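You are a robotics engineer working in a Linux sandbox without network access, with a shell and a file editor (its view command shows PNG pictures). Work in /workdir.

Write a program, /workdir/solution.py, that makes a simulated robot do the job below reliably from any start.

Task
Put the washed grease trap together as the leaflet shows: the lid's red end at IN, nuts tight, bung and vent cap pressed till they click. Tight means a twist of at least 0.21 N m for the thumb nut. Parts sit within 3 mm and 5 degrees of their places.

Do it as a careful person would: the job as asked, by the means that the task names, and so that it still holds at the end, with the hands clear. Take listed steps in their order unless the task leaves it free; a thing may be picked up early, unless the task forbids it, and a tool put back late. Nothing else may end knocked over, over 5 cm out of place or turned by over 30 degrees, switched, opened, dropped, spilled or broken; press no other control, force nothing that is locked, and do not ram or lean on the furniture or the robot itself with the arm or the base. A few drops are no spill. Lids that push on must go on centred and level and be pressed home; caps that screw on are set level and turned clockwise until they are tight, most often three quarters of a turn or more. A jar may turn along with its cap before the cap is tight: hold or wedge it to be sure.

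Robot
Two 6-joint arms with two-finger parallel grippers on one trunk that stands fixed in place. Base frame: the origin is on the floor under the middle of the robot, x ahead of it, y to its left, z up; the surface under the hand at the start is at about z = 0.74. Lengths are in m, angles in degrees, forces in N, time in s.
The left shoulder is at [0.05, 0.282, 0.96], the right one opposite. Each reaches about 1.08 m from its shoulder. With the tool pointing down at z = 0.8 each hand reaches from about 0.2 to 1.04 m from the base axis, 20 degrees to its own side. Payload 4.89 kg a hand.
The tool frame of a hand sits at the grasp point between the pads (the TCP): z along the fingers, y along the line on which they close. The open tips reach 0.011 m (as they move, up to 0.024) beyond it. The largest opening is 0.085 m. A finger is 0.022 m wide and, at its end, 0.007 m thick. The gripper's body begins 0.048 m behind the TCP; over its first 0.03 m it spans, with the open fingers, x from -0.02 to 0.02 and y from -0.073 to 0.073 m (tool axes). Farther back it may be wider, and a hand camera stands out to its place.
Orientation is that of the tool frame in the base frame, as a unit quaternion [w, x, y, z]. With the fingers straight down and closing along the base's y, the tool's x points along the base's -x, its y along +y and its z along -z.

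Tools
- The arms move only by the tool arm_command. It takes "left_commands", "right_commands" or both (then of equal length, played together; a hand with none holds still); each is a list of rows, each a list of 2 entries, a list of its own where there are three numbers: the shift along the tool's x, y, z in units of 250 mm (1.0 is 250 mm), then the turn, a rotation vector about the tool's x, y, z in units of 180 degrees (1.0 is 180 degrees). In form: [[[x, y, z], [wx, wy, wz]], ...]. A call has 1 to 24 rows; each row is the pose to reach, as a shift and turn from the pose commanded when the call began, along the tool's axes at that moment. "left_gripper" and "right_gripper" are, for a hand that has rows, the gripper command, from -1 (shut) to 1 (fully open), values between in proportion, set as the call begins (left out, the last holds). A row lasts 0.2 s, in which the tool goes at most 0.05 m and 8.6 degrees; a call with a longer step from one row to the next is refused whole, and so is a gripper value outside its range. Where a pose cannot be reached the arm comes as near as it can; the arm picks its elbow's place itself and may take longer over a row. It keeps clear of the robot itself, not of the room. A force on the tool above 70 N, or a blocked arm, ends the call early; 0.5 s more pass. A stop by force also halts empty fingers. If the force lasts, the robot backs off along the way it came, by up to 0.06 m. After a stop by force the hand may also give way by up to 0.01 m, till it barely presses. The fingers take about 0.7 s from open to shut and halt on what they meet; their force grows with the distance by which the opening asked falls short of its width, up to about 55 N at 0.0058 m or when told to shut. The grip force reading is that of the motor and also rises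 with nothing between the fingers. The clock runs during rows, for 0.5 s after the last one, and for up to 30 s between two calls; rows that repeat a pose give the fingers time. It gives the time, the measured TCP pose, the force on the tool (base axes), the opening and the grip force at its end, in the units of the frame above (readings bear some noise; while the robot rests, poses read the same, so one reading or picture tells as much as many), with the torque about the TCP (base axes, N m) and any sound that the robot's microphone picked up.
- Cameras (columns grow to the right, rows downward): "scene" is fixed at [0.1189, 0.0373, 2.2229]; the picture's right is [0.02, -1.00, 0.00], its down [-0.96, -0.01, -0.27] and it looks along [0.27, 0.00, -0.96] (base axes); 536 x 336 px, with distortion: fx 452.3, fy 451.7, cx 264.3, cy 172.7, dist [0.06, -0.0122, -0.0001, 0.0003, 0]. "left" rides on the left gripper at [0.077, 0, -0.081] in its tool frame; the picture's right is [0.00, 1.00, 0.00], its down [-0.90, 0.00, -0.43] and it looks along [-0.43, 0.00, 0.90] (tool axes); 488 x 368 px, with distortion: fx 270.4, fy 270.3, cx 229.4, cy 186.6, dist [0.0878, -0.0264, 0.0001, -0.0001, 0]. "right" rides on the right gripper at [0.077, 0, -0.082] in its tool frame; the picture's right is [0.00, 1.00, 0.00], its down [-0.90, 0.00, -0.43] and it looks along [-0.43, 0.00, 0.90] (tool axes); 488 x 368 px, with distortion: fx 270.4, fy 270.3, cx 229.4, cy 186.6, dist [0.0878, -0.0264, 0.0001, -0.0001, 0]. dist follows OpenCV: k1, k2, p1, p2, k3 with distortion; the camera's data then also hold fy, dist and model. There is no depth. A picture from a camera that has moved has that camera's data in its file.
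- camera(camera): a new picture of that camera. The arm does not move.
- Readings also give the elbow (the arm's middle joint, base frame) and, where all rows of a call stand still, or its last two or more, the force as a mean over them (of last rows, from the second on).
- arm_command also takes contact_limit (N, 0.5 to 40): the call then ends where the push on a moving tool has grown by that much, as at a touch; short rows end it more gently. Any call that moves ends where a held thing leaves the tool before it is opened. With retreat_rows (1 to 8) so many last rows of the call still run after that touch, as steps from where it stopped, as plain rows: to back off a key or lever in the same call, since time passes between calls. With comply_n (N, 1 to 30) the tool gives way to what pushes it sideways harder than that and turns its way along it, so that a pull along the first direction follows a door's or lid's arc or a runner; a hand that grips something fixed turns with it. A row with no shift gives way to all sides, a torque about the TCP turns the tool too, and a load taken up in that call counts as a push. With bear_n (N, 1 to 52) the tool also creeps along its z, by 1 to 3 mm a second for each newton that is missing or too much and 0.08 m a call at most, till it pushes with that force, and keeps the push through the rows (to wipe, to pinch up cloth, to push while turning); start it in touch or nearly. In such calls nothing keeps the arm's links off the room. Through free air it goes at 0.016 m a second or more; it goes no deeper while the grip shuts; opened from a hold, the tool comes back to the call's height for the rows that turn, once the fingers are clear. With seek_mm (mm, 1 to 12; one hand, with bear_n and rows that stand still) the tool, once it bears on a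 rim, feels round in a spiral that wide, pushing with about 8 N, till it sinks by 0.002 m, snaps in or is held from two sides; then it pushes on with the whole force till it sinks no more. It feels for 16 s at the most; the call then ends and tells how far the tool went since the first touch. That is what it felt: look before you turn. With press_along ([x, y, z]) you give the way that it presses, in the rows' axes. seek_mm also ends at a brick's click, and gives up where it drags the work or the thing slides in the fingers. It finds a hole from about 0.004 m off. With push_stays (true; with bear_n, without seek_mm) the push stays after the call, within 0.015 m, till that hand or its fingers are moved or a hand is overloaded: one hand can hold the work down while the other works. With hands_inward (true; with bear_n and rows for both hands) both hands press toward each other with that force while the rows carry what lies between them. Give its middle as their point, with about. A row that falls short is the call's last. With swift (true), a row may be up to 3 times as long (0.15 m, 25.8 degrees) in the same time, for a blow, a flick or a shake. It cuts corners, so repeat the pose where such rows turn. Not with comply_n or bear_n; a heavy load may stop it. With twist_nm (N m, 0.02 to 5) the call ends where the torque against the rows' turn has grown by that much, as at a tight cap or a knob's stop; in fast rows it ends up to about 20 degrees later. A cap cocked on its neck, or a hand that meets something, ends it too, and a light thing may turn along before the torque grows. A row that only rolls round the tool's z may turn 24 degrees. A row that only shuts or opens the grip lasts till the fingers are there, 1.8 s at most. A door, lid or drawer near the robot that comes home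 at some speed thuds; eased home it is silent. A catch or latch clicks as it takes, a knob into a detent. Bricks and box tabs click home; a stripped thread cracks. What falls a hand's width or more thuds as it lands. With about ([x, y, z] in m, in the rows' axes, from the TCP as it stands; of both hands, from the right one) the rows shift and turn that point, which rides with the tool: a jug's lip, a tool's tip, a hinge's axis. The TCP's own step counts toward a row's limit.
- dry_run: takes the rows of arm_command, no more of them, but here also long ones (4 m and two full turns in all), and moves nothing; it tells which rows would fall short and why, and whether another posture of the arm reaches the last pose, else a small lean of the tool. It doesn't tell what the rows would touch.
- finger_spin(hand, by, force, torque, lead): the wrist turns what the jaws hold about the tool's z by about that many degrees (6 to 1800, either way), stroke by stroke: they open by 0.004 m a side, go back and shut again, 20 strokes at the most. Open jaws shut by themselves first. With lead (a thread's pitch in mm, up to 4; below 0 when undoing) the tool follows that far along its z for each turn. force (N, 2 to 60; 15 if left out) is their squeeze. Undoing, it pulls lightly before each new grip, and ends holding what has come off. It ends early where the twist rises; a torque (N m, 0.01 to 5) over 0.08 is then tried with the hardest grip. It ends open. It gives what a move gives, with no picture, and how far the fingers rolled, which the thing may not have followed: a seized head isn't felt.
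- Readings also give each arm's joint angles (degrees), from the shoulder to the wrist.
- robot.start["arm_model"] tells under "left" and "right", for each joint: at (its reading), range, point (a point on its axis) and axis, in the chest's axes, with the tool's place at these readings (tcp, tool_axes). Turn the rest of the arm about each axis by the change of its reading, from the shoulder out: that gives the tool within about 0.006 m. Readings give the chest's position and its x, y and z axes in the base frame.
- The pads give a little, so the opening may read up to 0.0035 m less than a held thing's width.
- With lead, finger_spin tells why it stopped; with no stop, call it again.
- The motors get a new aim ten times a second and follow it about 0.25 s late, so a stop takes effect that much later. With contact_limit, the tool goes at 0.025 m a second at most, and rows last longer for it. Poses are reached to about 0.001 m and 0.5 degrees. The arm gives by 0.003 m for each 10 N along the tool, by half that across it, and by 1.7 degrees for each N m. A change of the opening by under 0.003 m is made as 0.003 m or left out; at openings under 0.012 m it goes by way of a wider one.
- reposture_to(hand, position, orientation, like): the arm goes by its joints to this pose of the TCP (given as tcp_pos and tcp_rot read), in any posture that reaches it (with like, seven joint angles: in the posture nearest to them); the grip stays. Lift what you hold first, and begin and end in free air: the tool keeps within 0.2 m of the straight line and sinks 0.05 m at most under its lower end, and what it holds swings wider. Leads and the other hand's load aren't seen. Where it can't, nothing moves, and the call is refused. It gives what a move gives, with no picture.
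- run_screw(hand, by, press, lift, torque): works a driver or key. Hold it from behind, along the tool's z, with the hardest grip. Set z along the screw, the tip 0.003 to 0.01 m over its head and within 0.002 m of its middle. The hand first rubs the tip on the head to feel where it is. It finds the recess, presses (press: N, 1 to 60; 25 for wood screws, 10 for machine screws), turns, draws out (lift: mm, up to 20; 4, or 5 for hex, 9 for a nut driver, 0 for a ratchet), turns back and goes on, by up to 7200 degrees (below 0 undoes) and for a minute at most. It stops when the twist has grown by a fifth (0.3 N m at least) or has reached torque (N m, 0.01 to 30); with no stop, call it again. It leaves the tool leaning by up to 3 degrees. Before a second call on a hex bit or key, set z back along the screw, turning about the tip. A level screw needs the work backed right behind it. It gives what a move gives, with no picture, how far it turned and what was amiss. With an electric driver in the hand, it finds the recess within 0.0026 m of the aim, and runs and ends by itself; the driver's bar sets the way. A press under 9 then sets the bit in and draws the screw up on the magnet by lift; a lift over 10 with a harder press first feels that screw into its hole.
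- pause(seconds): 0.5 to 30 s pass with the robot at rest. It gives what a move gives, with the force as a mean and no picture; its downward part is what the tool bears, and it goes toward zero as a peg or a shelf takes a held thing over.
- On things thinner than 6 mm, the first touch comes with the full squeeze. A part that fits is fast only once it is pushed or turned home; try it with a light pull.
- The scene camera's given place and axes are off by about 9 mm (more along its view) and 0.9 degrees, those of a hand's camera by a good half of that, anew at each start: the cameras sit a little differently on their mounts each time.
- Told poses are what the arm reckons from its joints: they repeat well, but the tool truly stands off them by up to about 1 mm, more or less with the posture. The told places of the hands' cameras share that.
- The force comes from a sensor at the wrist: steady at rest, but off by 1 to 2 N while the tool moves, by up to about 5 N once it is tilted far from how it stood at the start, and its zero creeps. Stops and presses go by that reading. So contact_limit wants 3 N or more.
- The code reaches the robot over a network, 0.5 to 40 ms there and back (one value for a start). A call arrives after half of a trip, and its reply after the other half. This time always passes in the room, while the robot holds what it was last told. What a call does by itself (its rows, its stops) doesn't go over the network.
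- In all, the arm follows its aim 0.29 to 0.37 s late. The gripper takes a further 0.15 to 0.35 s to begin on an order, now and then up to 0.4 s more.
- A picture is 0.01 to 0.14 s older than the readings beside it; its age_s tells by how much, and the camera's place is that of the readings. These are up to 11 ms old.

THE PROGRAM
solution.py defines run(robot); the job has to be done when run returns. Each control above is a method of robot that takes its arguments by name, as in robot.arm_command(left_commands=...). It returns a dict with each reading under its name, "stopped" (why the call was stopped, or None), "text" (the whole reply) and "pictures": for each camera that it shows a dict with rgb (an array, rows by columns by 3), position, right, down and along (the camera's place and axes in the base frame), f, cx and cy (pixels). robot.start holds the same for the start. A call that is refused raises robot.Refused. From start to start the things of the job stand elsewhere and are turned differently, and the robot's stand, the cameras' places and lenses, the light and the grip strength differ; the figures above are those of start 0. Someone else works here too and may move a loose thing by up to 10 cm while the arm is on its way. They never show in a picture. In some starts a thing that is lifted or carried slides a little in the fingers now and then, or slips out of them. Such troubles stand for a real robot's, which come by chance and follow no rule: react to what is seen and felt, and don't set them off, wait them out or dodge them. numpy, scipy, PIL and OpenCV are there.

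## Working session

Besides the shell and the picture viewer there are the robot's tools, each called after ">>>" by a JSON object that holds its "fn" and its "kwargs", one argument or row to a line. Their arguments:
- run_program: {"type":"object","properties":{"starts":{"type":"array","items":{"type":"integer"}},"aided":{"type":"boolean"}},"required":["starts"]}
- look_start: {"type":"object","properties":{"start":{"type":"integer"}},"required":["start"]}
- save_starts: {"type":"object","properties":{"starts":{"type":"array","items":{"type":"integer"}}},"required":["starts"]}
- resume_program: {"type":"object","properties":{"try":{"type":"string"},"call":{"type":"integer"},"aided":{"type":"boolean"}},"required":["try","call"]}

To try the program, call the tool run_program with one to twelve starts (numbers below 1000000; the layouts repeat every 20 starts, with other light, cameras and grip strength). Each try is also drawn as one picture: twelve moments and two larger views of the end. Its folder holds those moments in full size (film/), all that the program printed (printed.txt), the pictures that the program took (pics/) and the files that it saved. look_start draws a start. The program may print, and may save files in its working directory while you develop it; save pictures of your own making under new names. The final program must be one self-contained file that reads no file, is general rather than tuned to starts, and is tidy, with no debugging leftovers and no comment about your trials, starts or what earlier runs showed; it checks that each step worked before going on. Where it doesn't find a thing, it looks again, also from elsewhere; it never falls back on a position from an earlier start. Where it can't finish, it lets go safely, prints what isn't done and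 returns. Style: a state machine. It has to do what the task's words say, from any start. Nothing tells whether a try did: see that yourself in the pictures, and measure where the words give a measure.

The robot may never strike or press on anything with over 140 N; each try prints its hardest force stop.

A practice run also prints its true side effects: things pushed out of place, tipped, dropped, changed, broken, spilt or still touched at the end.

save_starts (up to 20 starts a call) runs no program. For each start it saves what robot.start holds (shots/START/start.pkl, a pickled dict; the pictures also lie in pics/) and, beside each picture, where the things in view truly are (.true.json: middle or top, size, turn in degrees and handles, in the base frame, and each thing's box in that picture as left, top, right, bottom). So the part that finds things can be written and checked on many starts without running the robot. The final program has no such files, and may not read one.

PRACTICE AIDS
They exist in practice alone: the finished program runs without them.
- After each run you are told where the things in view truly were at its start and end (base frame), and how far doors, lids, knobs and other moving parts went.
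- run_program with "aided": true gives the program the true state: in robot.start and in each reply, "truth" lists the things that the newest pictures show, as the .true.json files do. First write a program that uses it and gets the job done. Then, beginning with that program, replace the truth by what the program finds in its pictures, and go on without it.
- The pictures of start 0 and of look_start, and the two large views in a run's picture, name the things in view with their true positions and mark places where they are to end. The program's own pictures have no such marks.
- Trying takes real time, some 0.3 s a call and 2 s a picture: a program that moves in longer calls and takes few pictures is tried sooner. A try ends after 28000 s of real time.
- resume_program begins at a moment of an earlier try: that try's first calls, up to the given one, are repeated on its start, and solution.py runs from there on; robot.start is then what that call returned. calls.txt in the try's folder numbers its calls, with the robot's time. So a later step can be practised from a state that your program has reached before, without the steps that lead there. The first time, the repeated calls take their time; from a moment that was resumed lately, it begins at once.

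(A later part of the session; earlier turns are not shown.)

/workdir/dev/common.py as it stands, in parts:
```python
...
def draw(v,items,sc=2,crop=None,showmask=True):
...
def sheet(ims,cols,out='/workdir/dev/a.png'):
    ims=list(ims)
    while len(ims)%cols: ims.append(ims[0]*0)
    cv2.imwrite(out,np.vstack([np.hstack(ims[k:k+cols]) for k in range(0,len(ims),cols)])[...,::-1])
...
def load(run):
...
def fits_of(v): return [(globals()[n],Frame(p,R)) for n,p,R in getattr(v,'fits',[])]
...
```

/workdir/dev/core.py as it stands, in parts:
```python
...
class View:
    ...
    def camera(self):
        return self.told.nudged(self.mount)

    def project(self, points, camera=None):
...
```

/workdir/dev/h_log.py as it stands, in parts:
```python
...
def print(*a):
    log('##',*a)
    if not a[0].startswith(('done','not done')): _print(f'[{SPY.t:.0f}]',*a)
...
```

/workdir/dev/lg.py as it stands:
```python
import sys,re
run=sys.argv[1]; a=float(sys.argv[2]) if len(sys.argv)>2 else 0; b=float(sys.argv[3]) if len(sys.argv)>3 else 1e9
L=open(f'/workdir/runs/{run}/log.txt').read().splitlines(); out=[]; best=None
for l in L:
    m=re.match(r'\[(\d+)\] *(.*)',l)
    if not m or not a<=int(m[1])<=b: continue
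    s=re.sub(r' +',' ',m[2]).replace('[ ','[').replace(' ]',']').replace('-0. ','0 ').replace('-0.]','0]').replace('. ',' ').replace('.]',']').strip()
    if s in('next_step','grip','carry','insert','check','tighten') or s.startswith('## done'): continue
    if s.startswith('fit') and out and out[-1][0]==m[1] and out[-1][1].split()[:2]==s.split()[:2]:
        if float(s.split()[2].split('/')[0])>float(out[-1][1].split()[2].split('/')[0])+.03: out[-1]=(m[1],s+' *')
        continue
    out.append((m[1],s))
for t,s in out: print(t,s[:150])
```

```bash
cd /workdir; python3 dev/lg.py 021_start408 1690 1900 | head -60; echo; python3 dev/lg.py 021_start411 1530 1580; grep -h "stock" runs/021_start402/log.txt
```

```text
1692 press 20.0 [-98.3 0.9 170.1] F=[3.4 -5.7 22.4] T=[-26.1 -19.3 -1]
1706 feel True [-100.6 0.3 184.2] F=[-0.1 2 2.9] T=[-30 -1.4 -2]
1709 press 50.0 [-100.3 0 182.9] F=[0.7 -4.3 22.6] T=[-43.1 0.9 -3] snap
1710 approach vent cap clicked on
1714 plan right yaw 60 pitch 0.0 cost 6
1728 fit cap 0.90/50 d=[2.7 0.4 0] 0.0
1732 fit cap 0.76/50 d=[0.6 0.3 0] 0.0
1740 fit cap 0.97/29 d=[1.4 -1.2 3.9] 0.0 *
1740 fit lid 0.73/120 d=[1.8 2.4 0] -0.2
1744 feel False [99.8 -1.4 211.5] F=[0.8 -0.2 -0.5] T=[3.3 14.2 3]
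1744 fit cap 1.00/29 d=[0.4 -0.1 -0.5] 0.0
1750 feel False [99.5 -1.6 182.8] F=[-1.1 0.2 -0.8] T=[10.5 10.6 2]
1751 feel True [99.5 -1.3 175.6] F=[-0.2 -0.4 0.7] T=[3.8 4.2 2]
1755 press 20.0 [99.2 -1 175.3] F=[0.3 -1.6 19.1] T=[-4.1 1.8 2]
1763 feel True [100.9 -0.8 195.6] F=[0.6 -0.5 0.9] T=[7.5 10.4 2]
1774 press 50.0 [100.7 -0.7 195.2] F=[9.7 -7.2 50.5] T=[-17.1 -17.9 4]
1775 ## vent cap clicked on: it has not clicked
1775 recover
1776 inspect
1782 fit lid 0.77/321 d=[-0.9 -0.2 0] 0.1
1789 feel True [100 0.8 195.8] F=[0.5 -0.7 1] T=[7.7 6.4 4]
1800 press 50.0 [99.8 0.9 195.4] F=[8.8 -6.6 50.2] T=[-22.7 -27.2 4]
1801 ## vent cap clicked on: it has not clicked
1801 recover
1802 inspect
1807 fit lid 0.68/321 d=[0 -0.2 0] -0.0
1815 feel True [99.7 0.2 195.8] F=[1.2 -0.4 1.2] T=[1.2 15.1 3]
1824 press 50.0 [99.6 0.3 195.4] F=[9.5 -6.6 48.6] T=[-23.2 -16.2 3]
1826 ## vent cap clicked on: it has not clicked
1826 recover
1827 inspect
1832 fit lid 0.76/323 d=[0.1 0.2 0] 0.0
1840 feel True [100.3 -0.6 195.5] F=[0.9 -0.6 1] T=[7.3 14.4 3]
1849 press 50.0 [100 -0.5 195.1] F=[8.9 -6.7 48.7] T=[-16.1 -18.8 4]
1850 ## vent cap clicked on: it has not clicked
1850 recover
1852 inspect
1857 fit lid 0.68/321 d=[-0.2 0.2 0] 0.0
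1865 feel True [99.7 0.6 195.5] F=[1.2 -0.3 0.6] T=[7 19.4 3]
1875 press 50.0 [99.6 0.7 195.1] F=[8.7 -4.6 49.7] T=[-17.6 -8.9 4]
1876 ## vent cap clicked on: it has not clicked
1876 recover
1877 withdraw
1882 ## not done: vent cap clicked on

1534 feel True [-100.1 0.1 184.4] F=[-0.5 -0.3 2.2] T=[3.6 -6.7 0]
1538 press 50.0 [-99.7 0.6 183.1] F=[-4.1 5.4 25.1] T=[18 12.6 0] snap
1539 approach vent cap clicked on
1539 plan right yaw 30 pitch 0.0 cost 6
1551 fit cap 0.92/50 d=[-0.7 -0.8 0] 0.0
1557 fit cap 0.60/50 d=[-0.1 0 0] 0.0
1562 STOP stopped in row 15 (right hand): the held thing left the tool; the commanded pose is now the measured one thud
1562 ## vent cap clicked on: it slipped out of the fingers
1562 recover
1563 HEARD thud
1563 survey
1576 stock [('rack', 469, -320)]
1576 ## vent cap clicked on: the vent cap is not in sight
1576 recover
1576 survey
[49]    stock [('lid', 490, 387), ('baske', 513, -174), ('rack', 498, -327), ('bung', 267, -31), ('hood', 292, -311), ('stand', 285, -168), ('thumb', 286, 106), ('thumb', 279, 169), ('thumb', 221, 207), ('thumb', 253, 28), ('vent ', 229, -147), ('baffl', 503, -367), ('baffl', 498, -328), ('weir', 492, -284)]
[792]    stock [('rack', 496, -317), ('bung', 266, -32), ('thumb', 220, 208), ('thumb', 279, 168), ('vent ', 230, -148)]
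[1080]    stock [('rack', 493, -320), ('bung', 267, -32), ('thumb', 221, 208), ('vent ', 230, -147)]
[1330]    stock [('rack', 496, -320), ('bung', 267, -31), ('vent ', 230, -148)]
[1341]    stock [('rack', 493, -320), ('bung', 266, -31), ('vent ', 230, -147)]
[1352]    stock [('rack', 496, -317), ('bung', 267, -32), ('vent ', 230, -148)]
[1363]    stock [('rack', 493, -320), ('bung', 266, -32), ('vent ', 230, -147)]
[1374]    stock [('rack', 496, -320), ('bung', 267, -31), ('vent ', 229, -148)]
```

```bash
cd /workdir/dev; cat > /tmp/v.py <<'E'
from common import *
vs=load('021_start402')
sel=[v for v in vs if 779<v.t<793]+[v for v in vs if 1331<v.t<1342]
print([(v.t,v.hand) for v in sel])
sheet([draw(v,[],1,showmask=False) for v in sel],4)
E
PYTHONPATH=. python3 /tmp/v.py; ls ../runs/021_start402 ../runs/021_start402/film
```

```text
../runs/021_start402:
calls.txt
film
film.png
log.txt
pics
printed.txt
solution.py
views.pkl

../runs/021_start402/film:
00_0s.png
01_40s.png
02_81s.png
03_136s.png
04_194s.png
05_271s.png
06_371s.png
07_518s.png
08_780s.png
09_1005s.png
10_1201s.png
11_1378s.pngTraceback (most recent call last):
  File "/tmp/v.py", line 1, in <module>
    from common import *
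  File "/workdir/dev/common.py", line 3, in <module>
    from core import *
  File "/workdir/dev/core.py", line 13, in <module>
    import cv2
ModuleNotFoundError: No module named 'cv2'
```

View /workdir/dev/a.png

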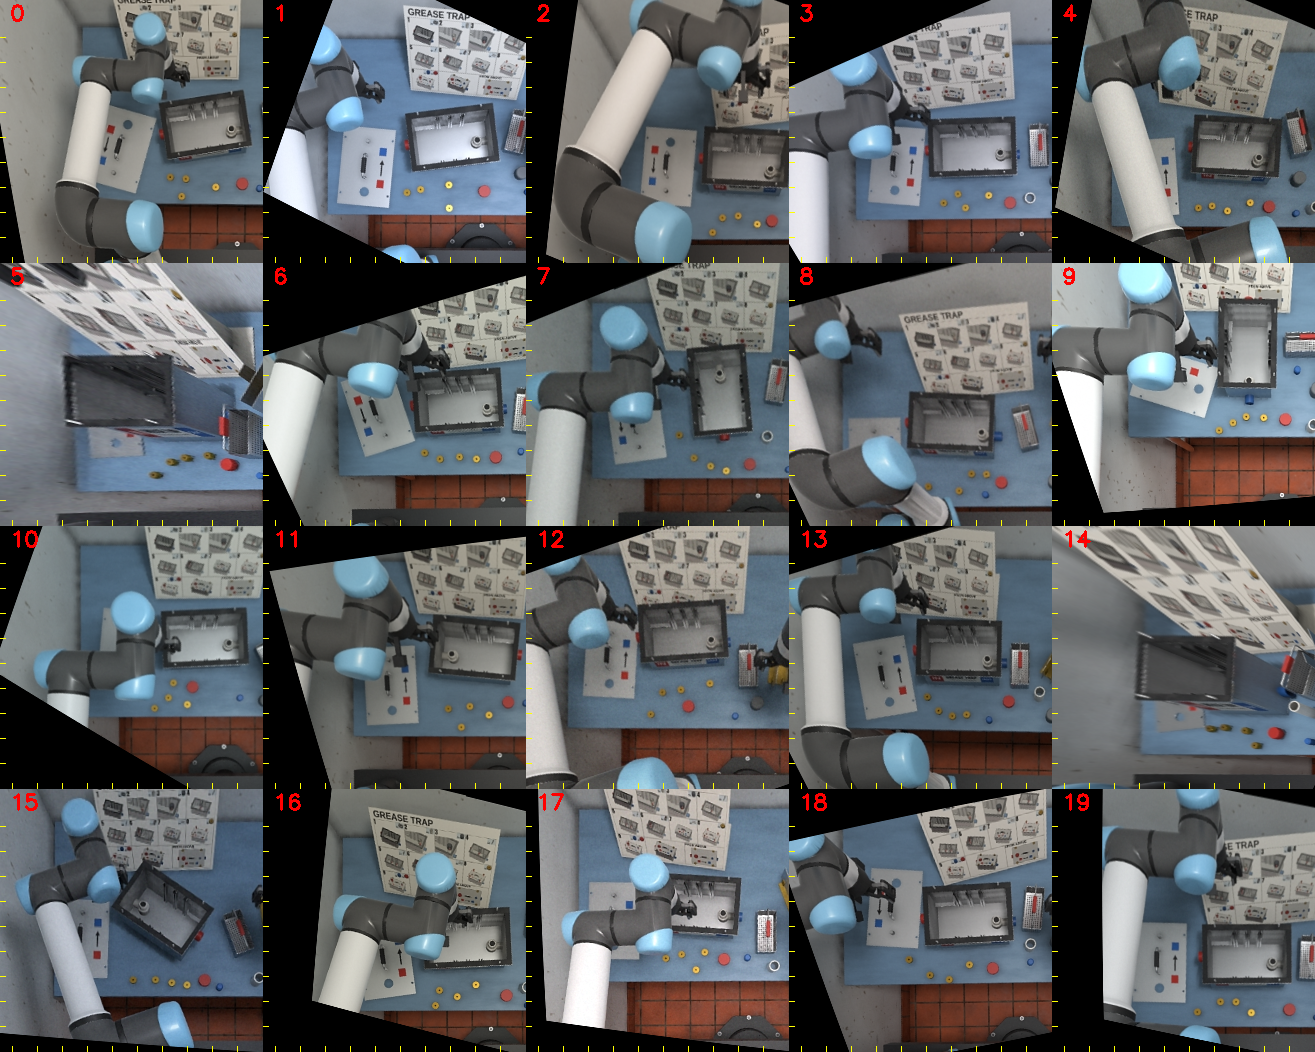

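```bash
cd /workdir/dev; echo "PP=$PYTHONPATH"; cat > /workdir/dev/py <<'E'
#!/bin/bash
cd /workdir/dev; PYTHONPATH=/workdir/dev:$PYTHONPATH python3 "$@"
E
chmod +x py; ./py /tmp/v.py
```

```text
[(783.1, 'left'), (784.8, 'left'), (790.3, 'right'), (792.0, 'right'), (1333.4, 'right'), (1335.1, 'right'), (1339.5, 'left'), (1341.2, 'left')]
```

View /workdir/dev/a.png

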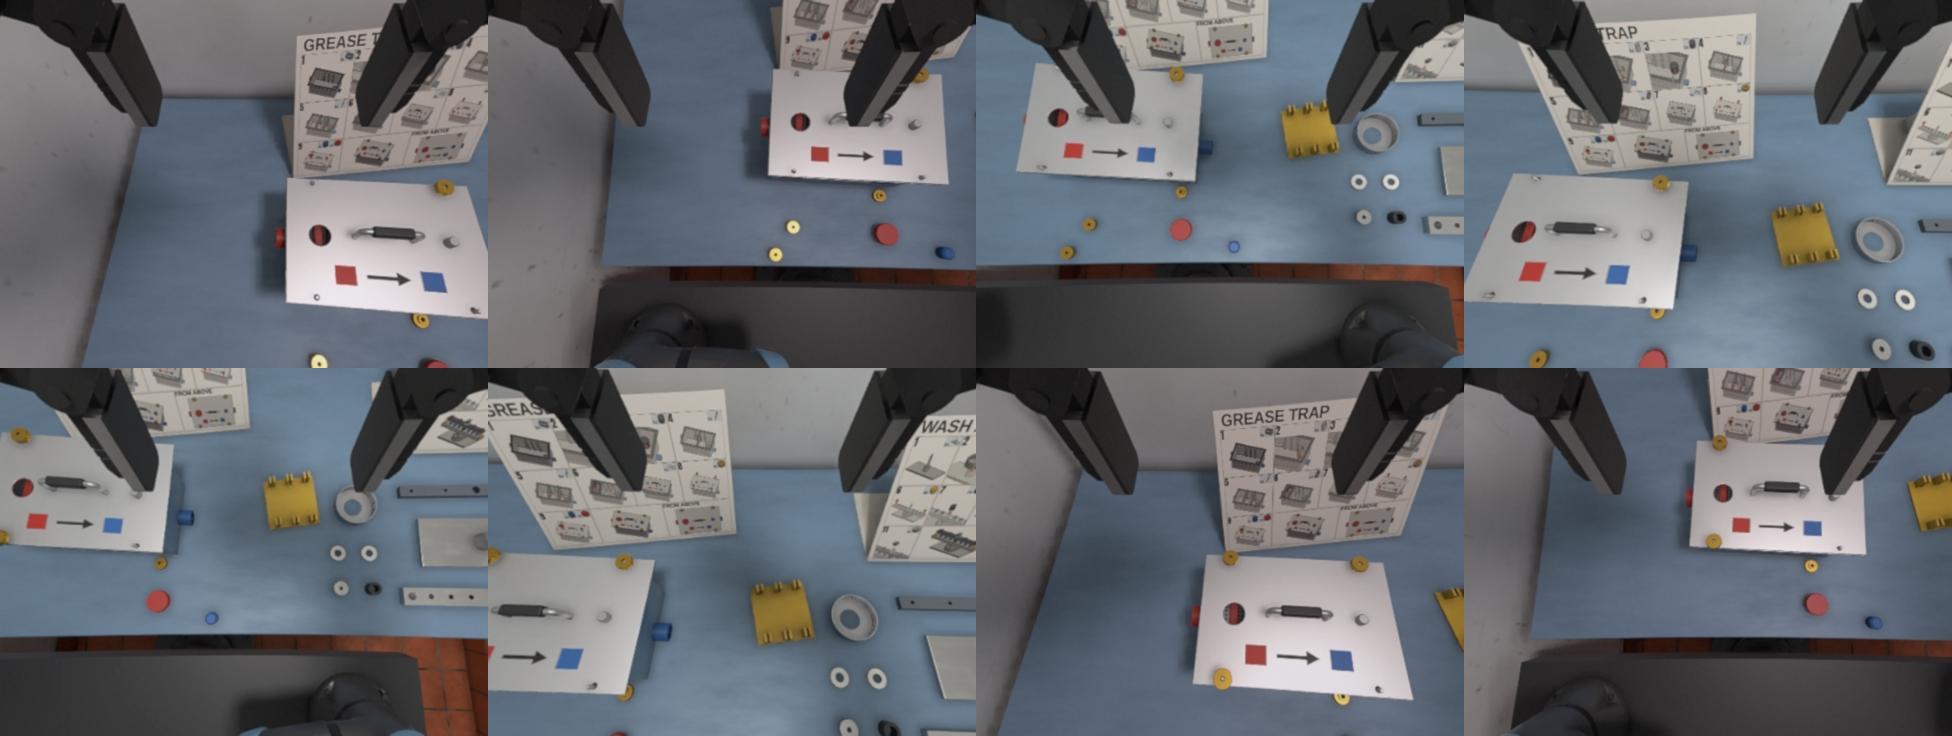

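```bash
cd /workdir; cat dev/h_drop.py | head -70; for d in runs/016_*; do echo $d; grep -h -i "drop\|left the" $d/printed.txt | cut -c1-260; done
```

```text
TN={'grease trap tank':TANK,'baffle holder':RACK,'standpipe':PIPE,'pipe hood':HOOD,'weir plate':WEIR,'baffle plate':BAFFLE,'scrap basket':BASKET,'grease trap lid':LID,'thumb nut':NUT,'inspection bung':BUNG,'vent cap':CAP}
np.set_printoptions(precision=0,suppress=True)
ASK={NUT:.0268,PIPE:.0378,BUNG:.0466,HOOD:.049,CAP:.0245}
_sf=Arm.set_fingers
def sf(s,o):
    global ASKED; ASKED=o; _sf(s,o)
Arm.set_fingers=sf
def run(robot):
    J=Job(robot); th=[]; seen=[]
    def add(T):
        for t in T:
            if t['name'] in TN and not any(np.linalg.norm(np.subtract(t['centre'],c))<.004 for c in seen):
                seen.append(t['centre']); k=TN[t['name']]; th.append(Thing(k,Frame.upright(t['centre'][:2]+[TABLE+k.foot],t['yaw'])))
    add(robot.start['truth'])
    for a in J.arms: J.park(a)
    add(robot.camera(camera='scene')['truth'])
    J.tank=[t for t in th if t.kind is TANK][0]; J.loose=[t for t in th if t.kind is not TANK]
    n=0; drops=0; F={}
    for rnd in range(9):
        for thing in sorted([t for t in J.loose if t.kind in(PIPE,HOOD,NUT,BUNG,CAP)],key=lambda t:t.frame.p[1]*(-1)**rnd):
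            k=thing.kind; arms=[J.arms[int(thing.frame.p[1]<0.03)]]
            op=touches(arms,k,thing.frame((0,0,k.grip_height)),k.opening,np.arange(0.,360,30),J.obstacles(thing),(0.,),lambda *_:np.zeros(3))
            if not op or robot_t(J)>500: continue
            a,tool=op[0]; J.use(a); light=(n+rnd)%2; n+=1
            try:
                a.move(a.tool.at_height(max(a.tool.p[2],.96)),tool.at_height(.96),tool.raised(.07),opening=k.opening)
                T=[t for t in robot.camera(camera=a.name)['truth'] if TN.get(t['name']) is k]
                t=min(T,key=lambda t:np.linalg.norm(t['centre']-thing.frame.p)) if T else None
                if t is None or t['tilt']>10 or np.linalg.norm((t['centre']-thing.frame.p)[:2])>.01: J.loose.remove(thing); continue
                thing.frame.p[:2]=tool.p[:2]=t['centre'][:2]
                a.move(tool.raised(.04)); a.follow(a.route([tool],.02)+[tool]*2)
                t0=a.reading['t']
                if not a.pinch(ASK[k]): print('no pinch',k.name,a.width); a.grasp()
                light=round(a.reading[a.name+'_grasp_force']); F.setdefault(k.name[-4:],[]).append((round(ASKED*1e3,1),light))
                a.rise(carry_height(k),step=.015); a.follow([a.tool]*5); a.move(tool.raised(.02),step=.03); a.feel_down(tool.p[2],4.); a.set_fingers(k.opening)
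            except Lost:
                z=a.measured.p[2]-tool.p[2]; w=a.width; s=''
                for q in range(2):
                    T=[t for t in robot.camera(camera='scene')['truth']+robot.camera(camera=a.name)['truth'] if TN.get(t['name']) is k and not any(u is not thing and np.linalg.norm((u.frame.p-t['centre'])[:2])<.005 for u in J.loose)]
                    s+=f" {(T[0]['centre']-thing.frame.p)*1e3} tilt {T[0]['tilt']}" if T else ' gone'
                    if not q: a.take_in(robot.pause(seconds=2.))
                print(f"DROP n={n} {k.name} light={light} z={z*1e3:.0f} w={w*1e3:.0f}{s}")
                if T and T[0]['tilt']<5: thing.frame.p[:2]=T[0]['centre'][:2]
                else: J.loose.remove(thing)
            except Setback as e: print('setback',str(e)[:60]); a.set_fingers(k.opening); J.loose.remove(thing)
    print(n,'lifts'); open('F.txt','w').write(repr(F))
def robot_t(J): return max(a.reading['t'] for a in J.arms)
runs/016_start120
DROP n=6 thumb nut light=1 z=53 w=26 [0. 0. 8.] tilt 0 [0. 0. 8.] tilt 0
runs/016_start140
DROP n=5 thumb nut light=0 z=67 w=0 [53. 17.  8.] tilt 180 [53. 17.  8.] tilt 180
DROP n=36 thumb nut light=1 z=57 w=25 [ 0. -6. 11.] tilt 40 [ 0. -6. 11.] tilt 40
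runs/016_start20
DROP n=7 thumb nut light=1 z=126 w=25 [ 84. -24.   8.] tilt 0 gone
DROP n=13 standpipe light=0 z=94 w=28 gone gone
runs/016_start335
DROP n=11 thumb nut light=1 z=60 w=25 [-116.  207. -628.] tilt 22 [-281.  -76. -726.] tilt 90
runs/016_start341
DROP n=3 hood light=0 z=210 w=38 [ -40. -169.   36.] tilt 167 [ -48. -203.   24.] tilt 180
DROP n=6 thumb nut light=1 z=102 w=23 [-66. 108.  10.] tilt 171 [-66. 108.  10.] tilt 171
runs/016_start343
DROP n=13 hood light=0 z=127 w=12 [ 23. -94.  24.] tilt 180 [ 23. -94.  24.] tilt 180
runs/016_start346
DROP n=2 standpipe light=1 z=85 w=36 [-1.  0. 32.] tilt 0 [-1.  0. 32.] tilt 0
runs/016_start347
DROP n=2 vent cap light=1 z=106 w=24 [-1. -1. 12.] tilt 0 [-1. -1. 12.] tilt 0
runs/016_start350
runs/016_start353
DROP n=4 vent cap light=1 z=12 w=26 [-1.  1. 16.] tilt 0 [-1.  0. 16.] tilt 0
```

```bash
cd /workdir/dev; cat > /tmp/v.py <<'E'
from common import *
vs=load('021_start408')
sel=[v for v in vs if 1720<v.t<1810]
print([(v.t,v.hand,v.state) for v in sel])
ims=[]
for v in sel:
    f=[x for x in fits_of(v) if x[0] is cap_outline]
    if f: ims.append(draw(v,f[-1:],3,(420,420),False))
    else:
        P=np.array([0.468,0.169,0.9]); c=v.project(P)*3
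        im=cv2.resize(np.clip(255*v.light**0.38,0,255).astype(np.uint8),None,fx=3,fy=3,interpolation=cv2.INTER_CUBIC)
        ims.append(cv2.getRectSubPix(im,(420,420),tuple(map(float,c)))[::-1,::-1])
sheet(ims,4)
E
./py /tmp/v.py; grep -h "press.*snap\|press 50" ../runs/021_*/log.txt | grep -v " 9[3-9]\.[0-9] .* 1[12][0-9]\.[0-9]\]" | cut -c1-120 | grep "19[0-9]\.[0-9]*\]\|17[0-9]\.[0-9]*\]" | head -40
```

```text
[(1728.2, 'right', 'approach'), (1732.5, 'right', 'grip'), (1740.2, 'right', 'carry'), (1743.6, 'right', 'insert'), (1778.5, 'right', 'inspect'), (1781.5, 'right', 'inspect'), (1804.1, 'right', 'inspect'), (1807.3, 'right', 'inspect')]
[1580]    press 20.0 [ 99.7  -0.3 174.3] F=[ 3.5 -1.2 16.1] T=[-19.6  10.    5. ] snap
[1553]    press 20.0 [101.1  -0.4 174.2] F=[ 1.8 -1.5 19.5] T=[ -6. -23.  -1.] snap
[1568]    press 20.0 [ 99.    0.4 174.3] F=[ 3.3  0.8 -1.1] T=[17.7 -5.9  3. ] snap
[1696]    press 50.0 [ 99.1   0.5 193.4] F=[-5.   4.2 29.1] T=[14.5  5.8 -2. ] snap
[1774]    press 50.0 [100.7  -0.7 195.2] F=[ 9.7 -7.2 50.5] T=[-17.1 -17.9   4. ] 
[1800]    press 50.0 [ 99.8   0.9 195.4] F=[ 8.8 -6.6 50.2] T=[-22.7 -27.2   4. ] 
[1824]    press 50.0 [ 99.6   0.3 195.4] F=[ 9.5 -6.6 48.6] T=[-23.2 -16.2   3. ] 
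[1849]    press 50.0 [100.   -0.5 195.1] F=[ 8.9 -6.7 48.7] T=[-16.1 -18.8   4. ] 
[1875]    press 50.0 [ 99.6   0.7 195.1] F=[ 8.7 -4.6 49.7] T=[-17.6  -8.9   4. ] 
[1574]    press 20.0 [100.2  -1.  174.4] F=[ 0.8 -0.5 17.8] T=[ -9.7 -11.3   4. ] snap
[1530]    press 20.0 [ 99.5   2.1 173.9] F=[ 2.2  3.9 19.7] T=[ 2.9  8.1 -3. ] snap
[1685]    press 50.0 [ 99.6  -0.8 193.3] F=[-2.4 -1.8 23.3] T=[-9.6 12.3  5. ] snap
[1557]    press 20.0 [100.8  -1.  174.4] F=[-3.1  1.6 18. ] T=[-20.1 -13.8  -2. ] snap
```

View /workdir/dev/a.png

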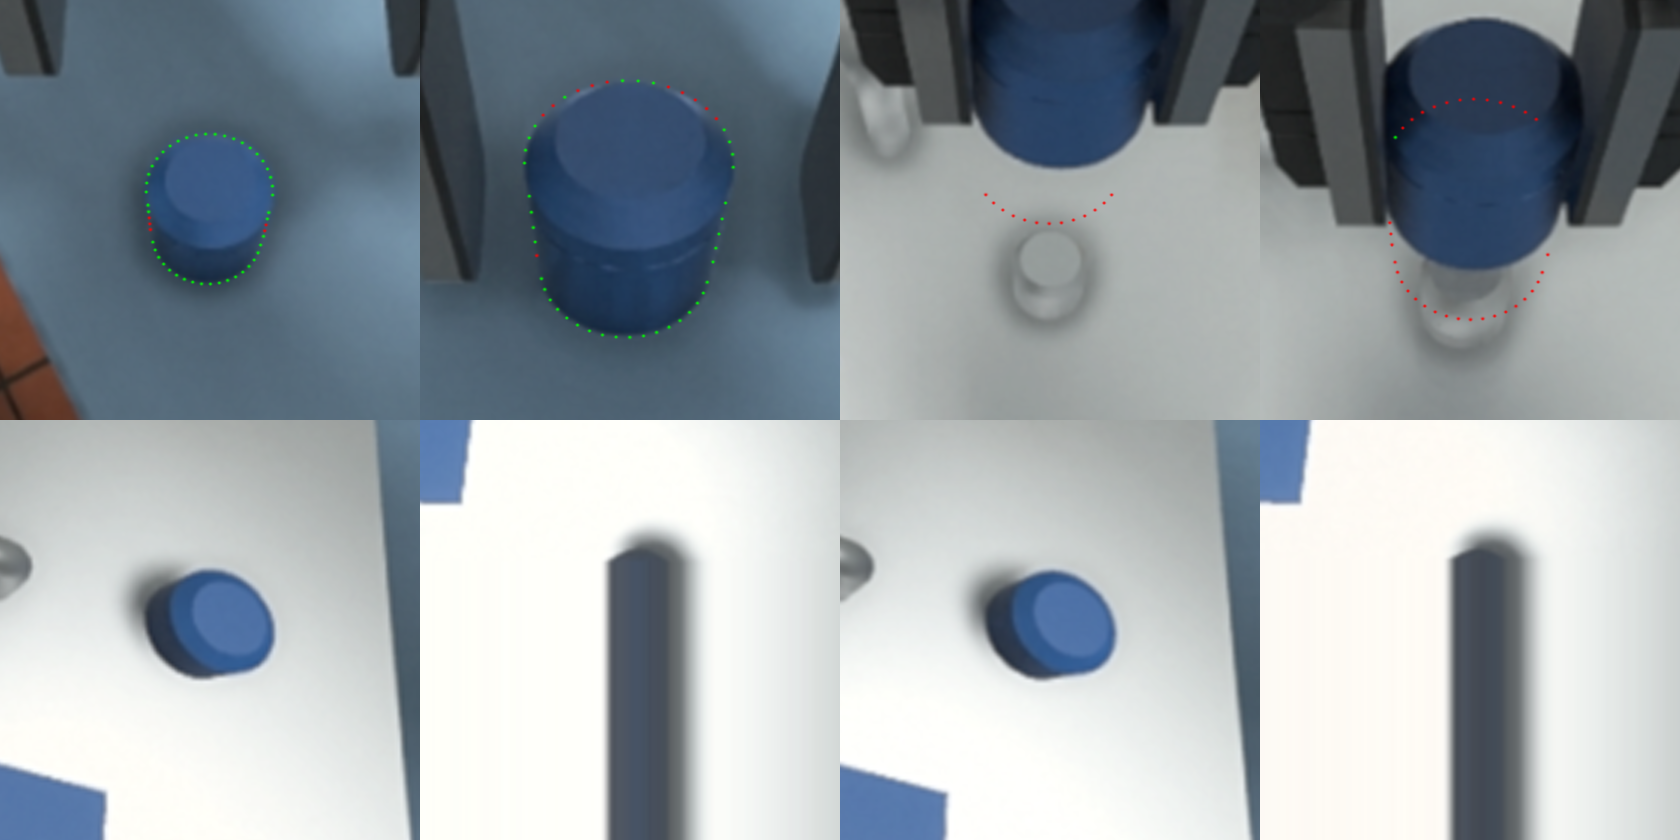

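```bash
cd /workdir; ls dev; grep -n "" runs/021_start408/calls.txt | awk -F'[ :]' '{print}' | sed -n '1,3p;655,690p' | cut -c1-170; grep -h "mount" runs/021_start408/log.txt; grep -h "STOP" runs/021_start40[68]/log.txt | cut -c1-100; python3 dev/lg.py 021_start407 1040 1110 | cut -c1-250
```

```text
a.png
b.png
ba.py
ba0.py
build.sh
c.png
cal.py
common.py
core.py
dump.py
ed.py
g0.py
g1.py
h_collect.py
h_drop.py
h_exp1.py
h_exp2.py
h_exp3.py
h_exp4.py
h_exp5.py
h_log.py
hx.py
lg.py
lib0.py
mounts.pkl
py
s1.py
s2.py
s3.py
s4.py
s5.py
sheet.py
sheet0.png
sheet12.png
sheet16.png
sheet4.png
sheet8.png
skip.py
t1.py
t10.py
t11.py
t12.py
t13.py
t14.py
t15.py
t16.py
t17.py
t18.py
t2.py
t3.py
t4.py
t5.py
t6.py
t7.py
t8.py
t9.py
tab.py
v0.py
x_drop.py
1:1 3.1 s arm_command
2:2 5.3 s arm_command
3:3 5.3 s camera
655:655 1640.8 s arm_command
656:656 1642.0 s arm_command
657:657 1644.4 s arm_command
658:658 1645.4 s arm_command
659:659 1646.5 s arm_command
660:660 1648.0 s dry_run
661:661 1649.1 s arm_command
662:662 1650.8 s arm_command
663:663 1657.8 s arm_command
664:664 1659.0 s arm_command
665:665 1659.0 s camera
666:666 1660.5 s arm_command
667:667 1662.1 s arm_command
668:668 1663.3 s arm_command
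669:669 1663.3 s camera
670:670 1665.6 s arm_command
671:671 1669.2 s arm_command
672:672 1673.3 s arm_command
673:673 1673.3 s camera
674:674 1674.5 s arm_command
675:675 1677.3 s arm_command
676:676 1677.4 s camera
677:677 1678.6 s arm_command
678:678 1679.9 s arm_command
679:679 1681.1 s arm_command
680:680 1682.3 s arm_command
681:681 1685.7 s arm_command
682:682 1686.8 s arm_command
683:683 1687.8 s arm_command
684:684 1688.8 s arm_command
685:685 1689.9 s arm_command
686:686 1690.9 s arm_command
687:687 1691.9 s arm_command
688:688 1692.8 s arm_command
689:689 1694.4 s arm_command
690:690 1695.7 s arm_command
[16]    mount [ 0.9 -2.2  3.1  0.4  0.1  0.3] [473.4 267.4 740. ] -92.6
[32]    mount [ 3.5  1.9 12.2  0.1  0.4 -0.1] [474.9 267.4 740. ] -92.8
[127]    STOP stopped in row 3 (right hand): the held thing left the tool; the commanded pose is now
[261]    STOP stopped in row 6 (right hand): the held thing left the tool; the commanded pose is now
[118]    STOP stopped in row 3 (right hand): the held thing left the tool; the commanded pose is now
[202]    STOP stopped in row 6 (left hand): the held thing left the tool; the commanded pose is now 
[249]    STOP stopped in row 6 (left hand): the held thing left the tool; the commanded pose is now 
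1053 spin 227.0 the twist at the wrist rose to the torque asked for [-110.3 -94.9 176.9] F=[-0.2 -0.2 -0.1] T=[3.7 -3.3 -1]
1064 feel True [-110.2 -94.4 184.7] F=[-0.6 -0.3 0.7] T=[9.2 -9.9 0]
1066 press 4.0 [-110.2 -94.4 184.7] F=[-1.4 0.4 5] T=[10.1 -10.9 0]
1068 approach thumb nut 3 tight
1068 ## thumb nut 3 tight: neither hand can take it there
1068 recover
1073 survey
1084 stock [('rack', 583, -209), ('bung', 349, 56), ('thumb', 342, 211), ('thumb', 374, 277), ('vent ', 328, -95)]
1084 approach thumb nut 3 tight
1084 plan right yaw 60 pitch 0.0 cost 3
1099 fit nut 0.68/56 d=[0.9 -1 0] 0.0
1105 fit nut 0.93/56 d=[0.4 -0.4 0] 0.0
```

```bash
cd /workdir; grep -h "stock" runs/021_start407/log.txt | cut -c1-420; grep -H -B3 "slipped" runs/01[2-4]_*/log.txt runs/021_*/log.txt | grep "STOP\|slipped" | cut -c1-120; python3 dev/lg.py 021_start408 180 300 | head -50
```

```text
[49]    stock [('lid', 516, 510), ('baske', 664, -49), ('rack', 589, -214), ('bung', 349, 56), ('hood', 377, -202), ('stand', 450, -10), ('thumb', 463, 335), ('thumb', 374, 276), ('thumb', 341, 211), ('thumb', 322, 150), ('vent ', 329, -95), ('baffl', 590, -216), ('baffl', 597, -255), ('weir', 582, -172)]
[172]    stock [('lid', 517, 510), ('baske', 664, -48), ('rack', 589, -214), ('bung', 349, 56), ('hood', 402, -120), ('thumb', 464, 335), ('thumb', 534, -171), ('thumb', 323, 150), ('thumb', 624, -157), ('vent ', 329, -95), ('baffl', 590, -216), ('baffl', 597, -255), ('weir', 582, -172)]
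[1084]    stock [('rack', 583, -209), ('bung', 349, 56), ('thumb', 342, 211), ('thumb', 374, 277), ('vent ', 328, -95)]
runs/012_start305/log.txt:[96] ## standpipe on the outlet stub: it slipped out of the fingers
runs/012_start307/log.txt:[244] ## standpipe on the outlet stub: it slipped out of the fingers
runs/012_start308/log.txt:[117] ## standpipe on the outlet stub: it slipped out of the fingers
runs/012_start309/log.txt:[103] ## standpipe on the outlet stub: it slipped out of the fingers
runs/012_start314/log.txt:[97] ## standpipe on the outlet stub: it slipped out of the fingers
runs/012_start315/log.txt:[104] ## standpipe on the outlet stub: it slipped out of the fingers
runs/012_start317/log.txt:[163] ## standpipe on the outlet stub: it slipped out of the fingers
runs/012_start318/log.txt:[163] ## standpipe on the outlet stub: it slipped out of the fingers
runs/014_start120/log.txt-[189]    STOP stopped in row 8 (right hand): the held thing left the tool; the commanded pose 
runs/014_start120/log.txt:[189] ## hood on the standpipe: it slipped out of the fingers
runs/014_start140/log.txt-[308]    STOP stopped in row 6 (right hand): the held thing left the tool; the commanded pose 
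runs/014_start140/log.txt:[308] ## baffle in the slot towards IN: it slipped out of the fingers
runs/014_start140/log.txt-[1558]    STOP stopped in row 15 (right hand): the held thing left the tool; the commanded pos
runs/014_start140/log.txt:[1558] ## bung clicked in: it slipped out of the fingers
runs/014_start20/log.txt-[269]    STOP stopped in row 5 (right hand): the held thing left the tool; the commanded pose i
runs/014_start20/log.txt:[269] ## baffle in the slot towards OUT: it slipped out of the fingers
runs/014_start335/log.txt-[1331]    STOP stopped in row 13 (left hand): the held thing left the tool; the commanded pose
runs/014_start335/log.txt:[1331] ## thumb nut 4 tight: it slipped out of the fingers
runs/021_start402/log.txt-[778]    STOP stopped in row 9 (left hand): the held thing left the tool; the commanded pose i
runs/021_start402/log.txt:[778] ## thumb nut 2 tight: it slipped out of the fingers
runs/021_start406/log.txt-[261]    STOP stopped in row 6 (right hand): the held thing left the tool; the commanded pose 
runs/021_start406/log.txt:[261] ## baffle in the slot towards OUT: it slipped out of the fingers
runs/021_start408/log.txt-[202]    STOP stopped in row 6 (left hand): the held thing left the tool; the commanded pose i
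runs/021_start408/log.txt:[202] ## weir in the middle slot: it slipped out of the fingers
runs/021_start408/log.txt-[249]    STOP stopped in row 6 (left hand): the held thing left the tool; the commanded pose i
runs/021_start408/log.txt:[249] ## weir in the middle slot: it slipped out of the fingers
runs/021_start411/log.txt-[1562]    STOP stopped in row 15 (right hand): the held thing left the tool; the commanded pos
runs/021_start411/log.txt:[1562] ## vent cap clicked on: it slipped out of the fingers
182 plan left yaw 339 pitch 0.0 cost 5
190 fit weir 0.92/100 d=[0.8 1.4 0] -0.1
199 fit weir 0.54/100 d=[0.3 -0.1 0] 0.3
202 STOP stopped in row 6 (left hand): the held thing left the tool; the commanded pose is now the measured one
202 ## weir in the middle slot: it slipped out of the fingers
202 recover
203 survey
229 stock [('lid', 396, 608), ('baske', 493, 5), ('rack', 551, -169), ('bung', 288, 102), ('thumb', 320, 217), ('thumb', 321, 161), ('thumb', 271, 388), (
229 approach weir in the middle slot
232 plan left yaw 339 pitch 0.0 cost 5
241 fit weir 0.88/100 d=[0.9 1.5 0] -0.0
246 fit weir 0.60/100 d=[0.1 -0.1 0] -0.1
249 STOP stopped in row 6 (left hand): the held thing left the tool; the commanded pose is now the measured one
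249 ## weir in the middle slot: it slipped out of the fingers
249 recover
250 survey
274 stock [('lid', 393, 603), ('baske', 494, 6), ('rack', 547, -158), ('bung', 288, 101), ('thumb', 254, 267), ('thumb', 320, 218), ('thumb', 319, 159), (
274 approach weir in the middle slot
274 plan right yaw 339 pitch 0.0 cost 8
282 fit weir 0.92/100 d=[-0.7 0.1 0] -0.1
288 fit weir 0.76/100 d=[-0.6 0 0] -0.5
297 fit weir 0.48/34 d=[0.7 -0.2 0] 0.0
297 fit gasket 0.91/105 d=[0.5 1.4 0] -0.5
299 feel False [0.9 0.9 284.9] F=[0.3 0.1 -1.1] T=[-2.2 3.9 2]
299 fit weir 0.51/34 d=[0.7 -0.2 0] 0.0
```

```bash
cd /workdir; cat dev/x_drop.py | head -40; awk '$2>=196 && $2<=204' runs/021_start408/calls.txt; awk '$2>=1748 && $2<=1765' runs/021_start408/calls.txt; tail -n +1 runs/019_start335/solution.py | tail -25 | cut -c1-220
```

```text
import numpy as np
def run(robot):
    def cmd(zs,op=None):
        k={H+'_commands':[[[0,0,-z/.25],[0,0,0]] for z in zs]}
        if op is not None: k[H+'_gripper']=2*op/85-1
        return robot.arm_command(**k)
    def g(r): return f"{r[H+'_width']*1e3:.1f}/{r[H+'_grasp_force']:.0f}"
    p=np.array(robot.start[H+'_tcp_pos']); o=[]
    for w in SWEEP:
        r=cmd([0],w); o.append(f"{w}:"+g(r)); r=cmd([0,0]); o[-1]+='>'+g(r); cmd([0],OPEN)
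    print(' '.join(o))
    r=cmd([0],ASK); print('grip',g(r))
    for zs in (np.arange(1,16)*.0147,-np.arange(1,6)*.04):
        r=cmd(zs)
        if r['stopped']: break
    print('stop' if r['stopped'] else 'held',round((r[H+'_tcp_pos'][2]-p[2])*1e3),g(r))
    robot.pause(seconds=2.)
    T=[t for t in robot.camera(camera=H)['truth']+robot.camera(camera='scene')['truth'] if NAME in t['name']]
    print([(np.round((t['centre']-p)*1e3)[:2].tolist(),t['tilt']) for t in T[:4]])
121 197.4 s arm_command
122 198.7 s arm_command
123 198.7 s camera
124 200.1 s arm_command
125 201.8 s arm_command
126 202.8 s arm_command
722 1749.8 s arm_command
723 1751.0 s arm_command
724 1752.0 s arm_command
725 1753.1 s arm_command
726 1754.1 s arm_command
727 1755.1 s arm_command
728 1756.0 s arm_command
729 1757.2 s arm_command
730 1758.2 s arm_command
731 1758.5 s dry_run
732 1759.3 s arm_command
733 1760.5 s arm_command
734 1762.8 s arm_command
735 1763.8 s arm_command
736 1764.9 s arm_command
H,NAME,OPEN,ASK,SWEEP='left','thumb',45,25.5,()
import numpy as np
def run(robot):
    def cmd(zs,op=None):
        k={H+'_commands':[[[0,0,-z/.25],[0,0,0]] for z in zs]}
        if op is not None: k[H+'_gripper']=2*op/85-1
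        return robot.arm_command(**k)
    def g(r): return f"{r[H+'_width']*1e3:.1f}/{r[H+'_grasp_force']:.0f}"
    p=np.array(robot.start[H+'_tcp_pos']); o=[]
    for w in SWEEP:
        r=cmd([0],w); o.append(f"{w}:"+g(r)); r=cmd([0,0]); o[-1]+='>'+g(r); cmd([0],OPEN)
    print(' '.join(o))
    r=cmd([0],ASK); print('grip',g(r))
    for zs in (np.arange(1,16)*.0147,-np.arange(1,6)*.04):
        r=cmd(zs)
        if r['stopped']: break
    print('stop' if r['stopped'] else 'held',round((r[H+'_tcp_pos'][2]-p[2])*1e3),g(r))
    robot.pause(seconds=2.)
    T=[t for t in robot.camera(camera=H)['truth']+robot.camera(camera='scene')['truth'] if NAME in t['name']]
    print([(np.round((t['centre']-p)*1e3)[:2].tolist(),t['tilt']) for t in T[:4]])
```

```bash
cd /workdir/dev; cat > /tmp/v.py <<'E'
from common import *
vs=load('021_start408')
sel=[v for v in vs if 185<v.t<200 or 238<v.t<248 or 280<v.t<290]
print([(v.t,v.hand,v.state) for v in sel])
sheet([draw(v,fits_of(v)[-1:],1.3,None,False) for v in [sel[i] for i in (0,2,4,1,3,5)]],3)
E
./py /tmp/v.py
```

```text
[(190.2, 'left', 'approach'), (198.7, 'left', 'grip'), (240.8, 'left', 'approach'), (245.7, 'left', 'grip'), (282.4, 'right', 'approach'), (288.4, 'right', 'grip')]
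```

View /workdir/dev/a.png

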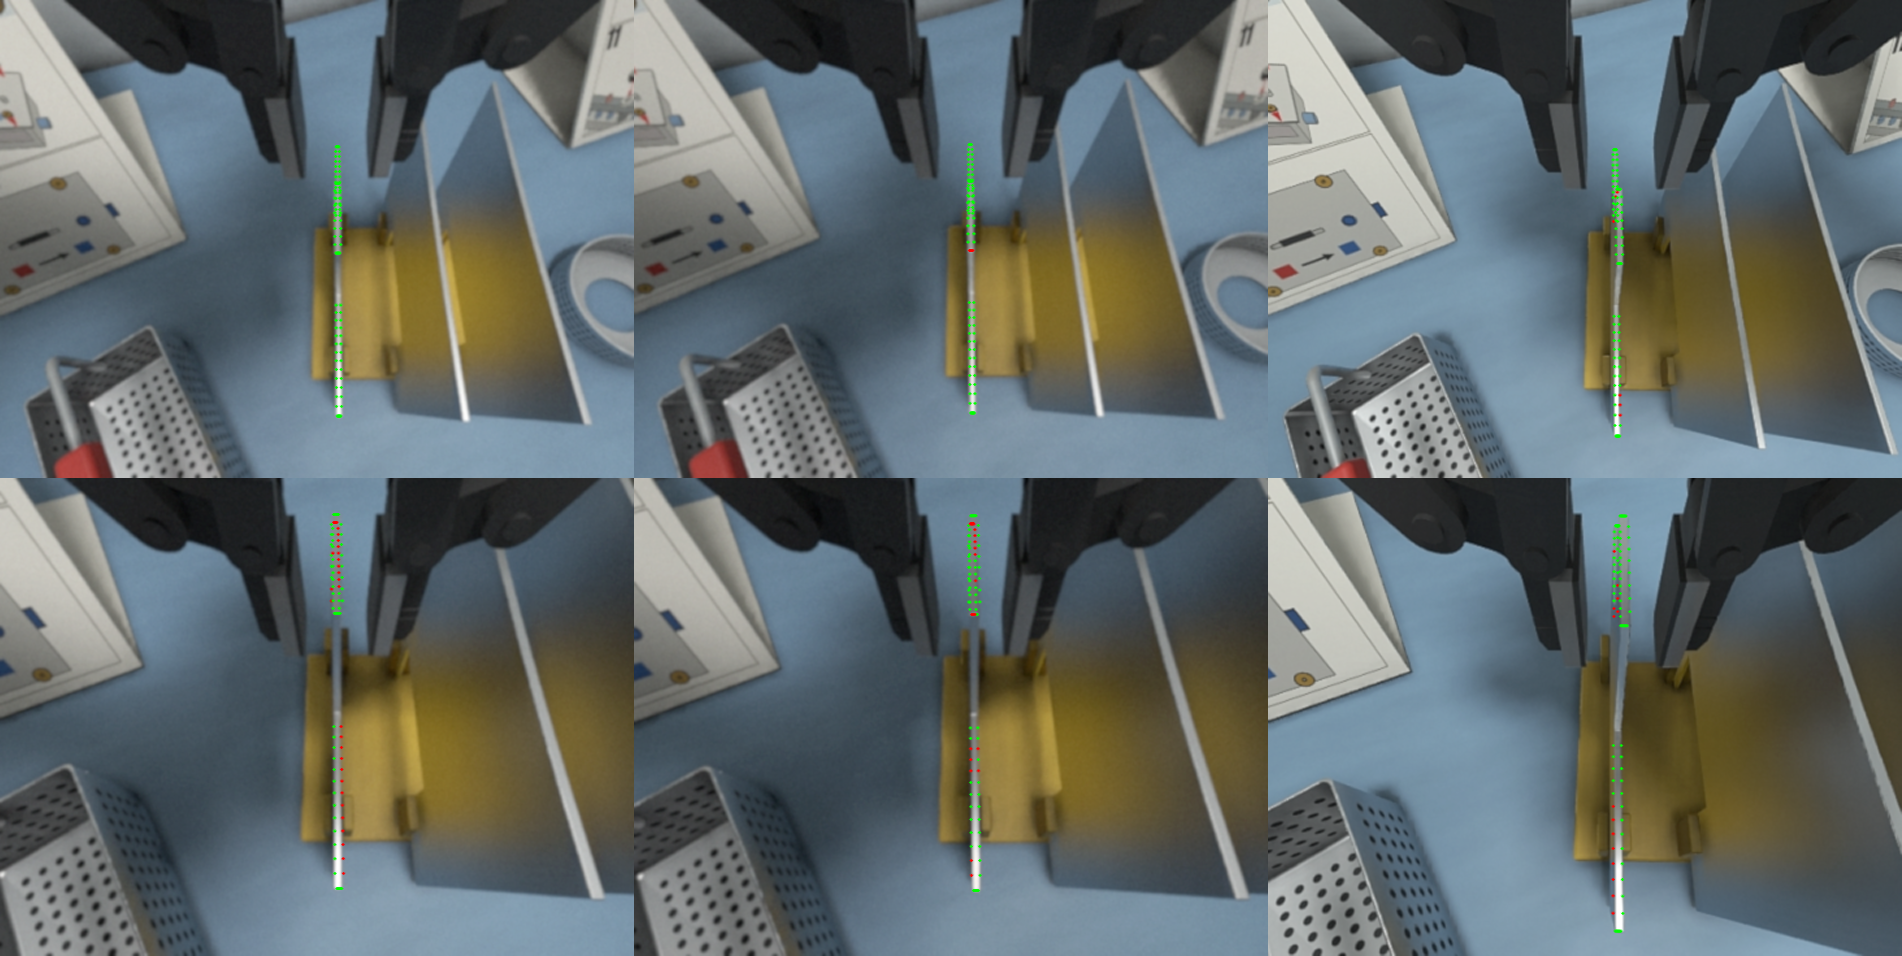

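```bash
cd /workdir; cat > solution.py <<'E'
import numpy as np
H='left'
def run(robot):
    def cmd(zs,op=None):
        k={H+'_commands':[[[0,0,-z/.25],[0,0,0]] for z in zs]}
        if op is not None: k[H+'_gripper']=2*op/85-1
        return robot.arm_command(**k)
    p=np.array(robot.start[H+'_tcp_pos'])
    def g(r): return f"z={(r[H+'_tcp_pos'][2]-p[2])*1e3:.0f} w={r[H+'_width']*1e3:.1f}/{r[H+'_grasp_force']:.0f} F={r[H+'_contact_force']} T={r[H+'_wrist_torque']} {r['stopped']}"
    print(sorted(robot.start.keys())); print(g(robot.start))
    r=cmd(np.arange(1,13)*.015); print(g(r))
    for i in range(2):
        T=[t for t in robot.camera(camera=H)['truth'] if 'weir' in t['name'] or 'holder' in t['name']]
        print([(t['name'],t['centre'],t['tilt']) for t in T]); r=robot.pause(seconds=1.); print(g(r))
E
```

```text
(no output)
```

>>> {"fn": "resume_program", "kwargs": {
  "try": "021_start408",
  "call": 124,
  "aided": true
}}

```text
start 408: the program ran to its end; ended at 205 s after 5 calls; force stops 0; side effects: none; picture: runs/022_start408/film.png
truly, at the start (base frame, m): grease trap tank middle [0.473, 0.267, 0.819], turned -93.0 degrees; baffle plate middle [0.549, -0.168, 0.811], turned -111.0 degrees; weir plate middle [0.564, -0.129, 0.811], turned -111.0 degrees; baffle plate middle [0.535, -0.206, 0.811], turned -111.0 degrees; scrap basket middle [0.491, 0.005, 0.787], turned 104.0 degrees; standpipe middle [0.338, -0.206, 0.772], turned 87.0 degrees; pipe hood middle [0.286, -0.107, 0.764], turned -4.0 degrees; grease trap lid middle [0.393, 0.603, 0.764], turned 1.0 degrees; thumb nut middle [0.271, 0.388, 0.748], turned 153.0 degrees; thumb nut middle [0.321, 0.218, 0.748], turned 27.0 degrees; thumb nut middle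 [0.254, 0.267, 0.748], turned 180.0 degrees; thumb nut middle [0.319, 0.159, 0.748], turned -178.0 degrees; inspection bung middle [0.286, 0.1, 0.75], turned 82.0 degrees; vent cap middle [0.239, 0.163, 0.752], turned -166.0 degrees; baffle holder middle [0.55, -0.167, 0.758], turned -111.0 degrees; grease trap leaflet middle [0.733, 0.19, 0.873], turned -85.0 degrees
truly, at the end (base frame, m): grease trap tank middle [0.473, 0.267, 0.819], turned -93.0 degrees; baffle plate middle [0.549, -0.168, 0.811], turned -111.0 degrees; weir plate middle [0.565, -0.129, 0.811], turned -111.0 degrees; baffle plate middle [0.535, -0.206, 0.811], turned -111.0 degrees; scrap basket middle [0.491, 0.005, 0.787], turned 104.0 degrees; pipe hood middle [0.469, 0.172, 0.822], turned 53.0 degrees; grease trap lid middle [0.393, 0.603, 0.764], turned 1.0 degrees; thumb nut middle [0.321, 0.218, 0.748], turned 27.0 degrees; thumb nut middle [0.254, 0.267, 0.748], turned 180.0 degrees; thumb nut middle [0.319, 0.159, 0.748], turned -178.0 degrees; inspection bung middle [0.286, 0.1, 0.75], turned 82.0 degrees; vent cap middle [0.239, 0.163, 0.752], turned -166.0 degrees; baffle holder middle [0.55, -0.167, 0.758], turned -111.0 degrees; filter cup middle [0.485, -0.32, 0.755], turned -90.0 degrees; bearing ring middle [0.375, -0.28, 0.744], turned -90.0 degrees; bearing ring middle [0.375, -0.35, 0.744], turned -90.0 degrees
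['arm_model', 'chest axes', 'chest position', 'head pan, tilt', "left joints allow a turn about the tool's z of", 'left_contact_force', 'left_elbow', 'left_grasp_force', 'left_joint angles', 'left_mean force', 'left_tcp_pos', 'left_tcp_rot', 'left_width', 'left_wrist_torque', 'pictures', 'right_contact_force', 'right_elbow', 'right_grasp_force', 'right_joint angles', 'right_mean force', 'right_tcp_pos', 'right_tcp_rot', 'right_width', 'right_wrist_torque', 'stopped', 't', 'text', 'truth']
z=0 w=2.7/56 F=[0.8, -0.1, 1.2] T=[-0.12, 0.12, -0.01] None
z=83 w=0.0/49 F=[1.7, 0.5, 0.7] T=[-0.08, 0.25, -0.01] stopped in row 6 (left hand): the held thing left the tool; the commanded pose is now the measured one
[('weir plate', [0.564, -0.129, 0.811], 0), ('baffle holder', [0.55, -0.167, 0.758], 0)]
z=83 w=0.0/49 F=[1.4, 0.6, 0.4] T=[-0.09, 0.21, -0.01] None
[('weir plate', [0.565, -0.129, 0.811], 0), ('baffle holder', [0.55, -0.167, 0.758], 0)]
z=83 w=0.0/49 F=[1.2, 0.5, 0.5] T=[-0.08, 0.19, -0.02] None
```

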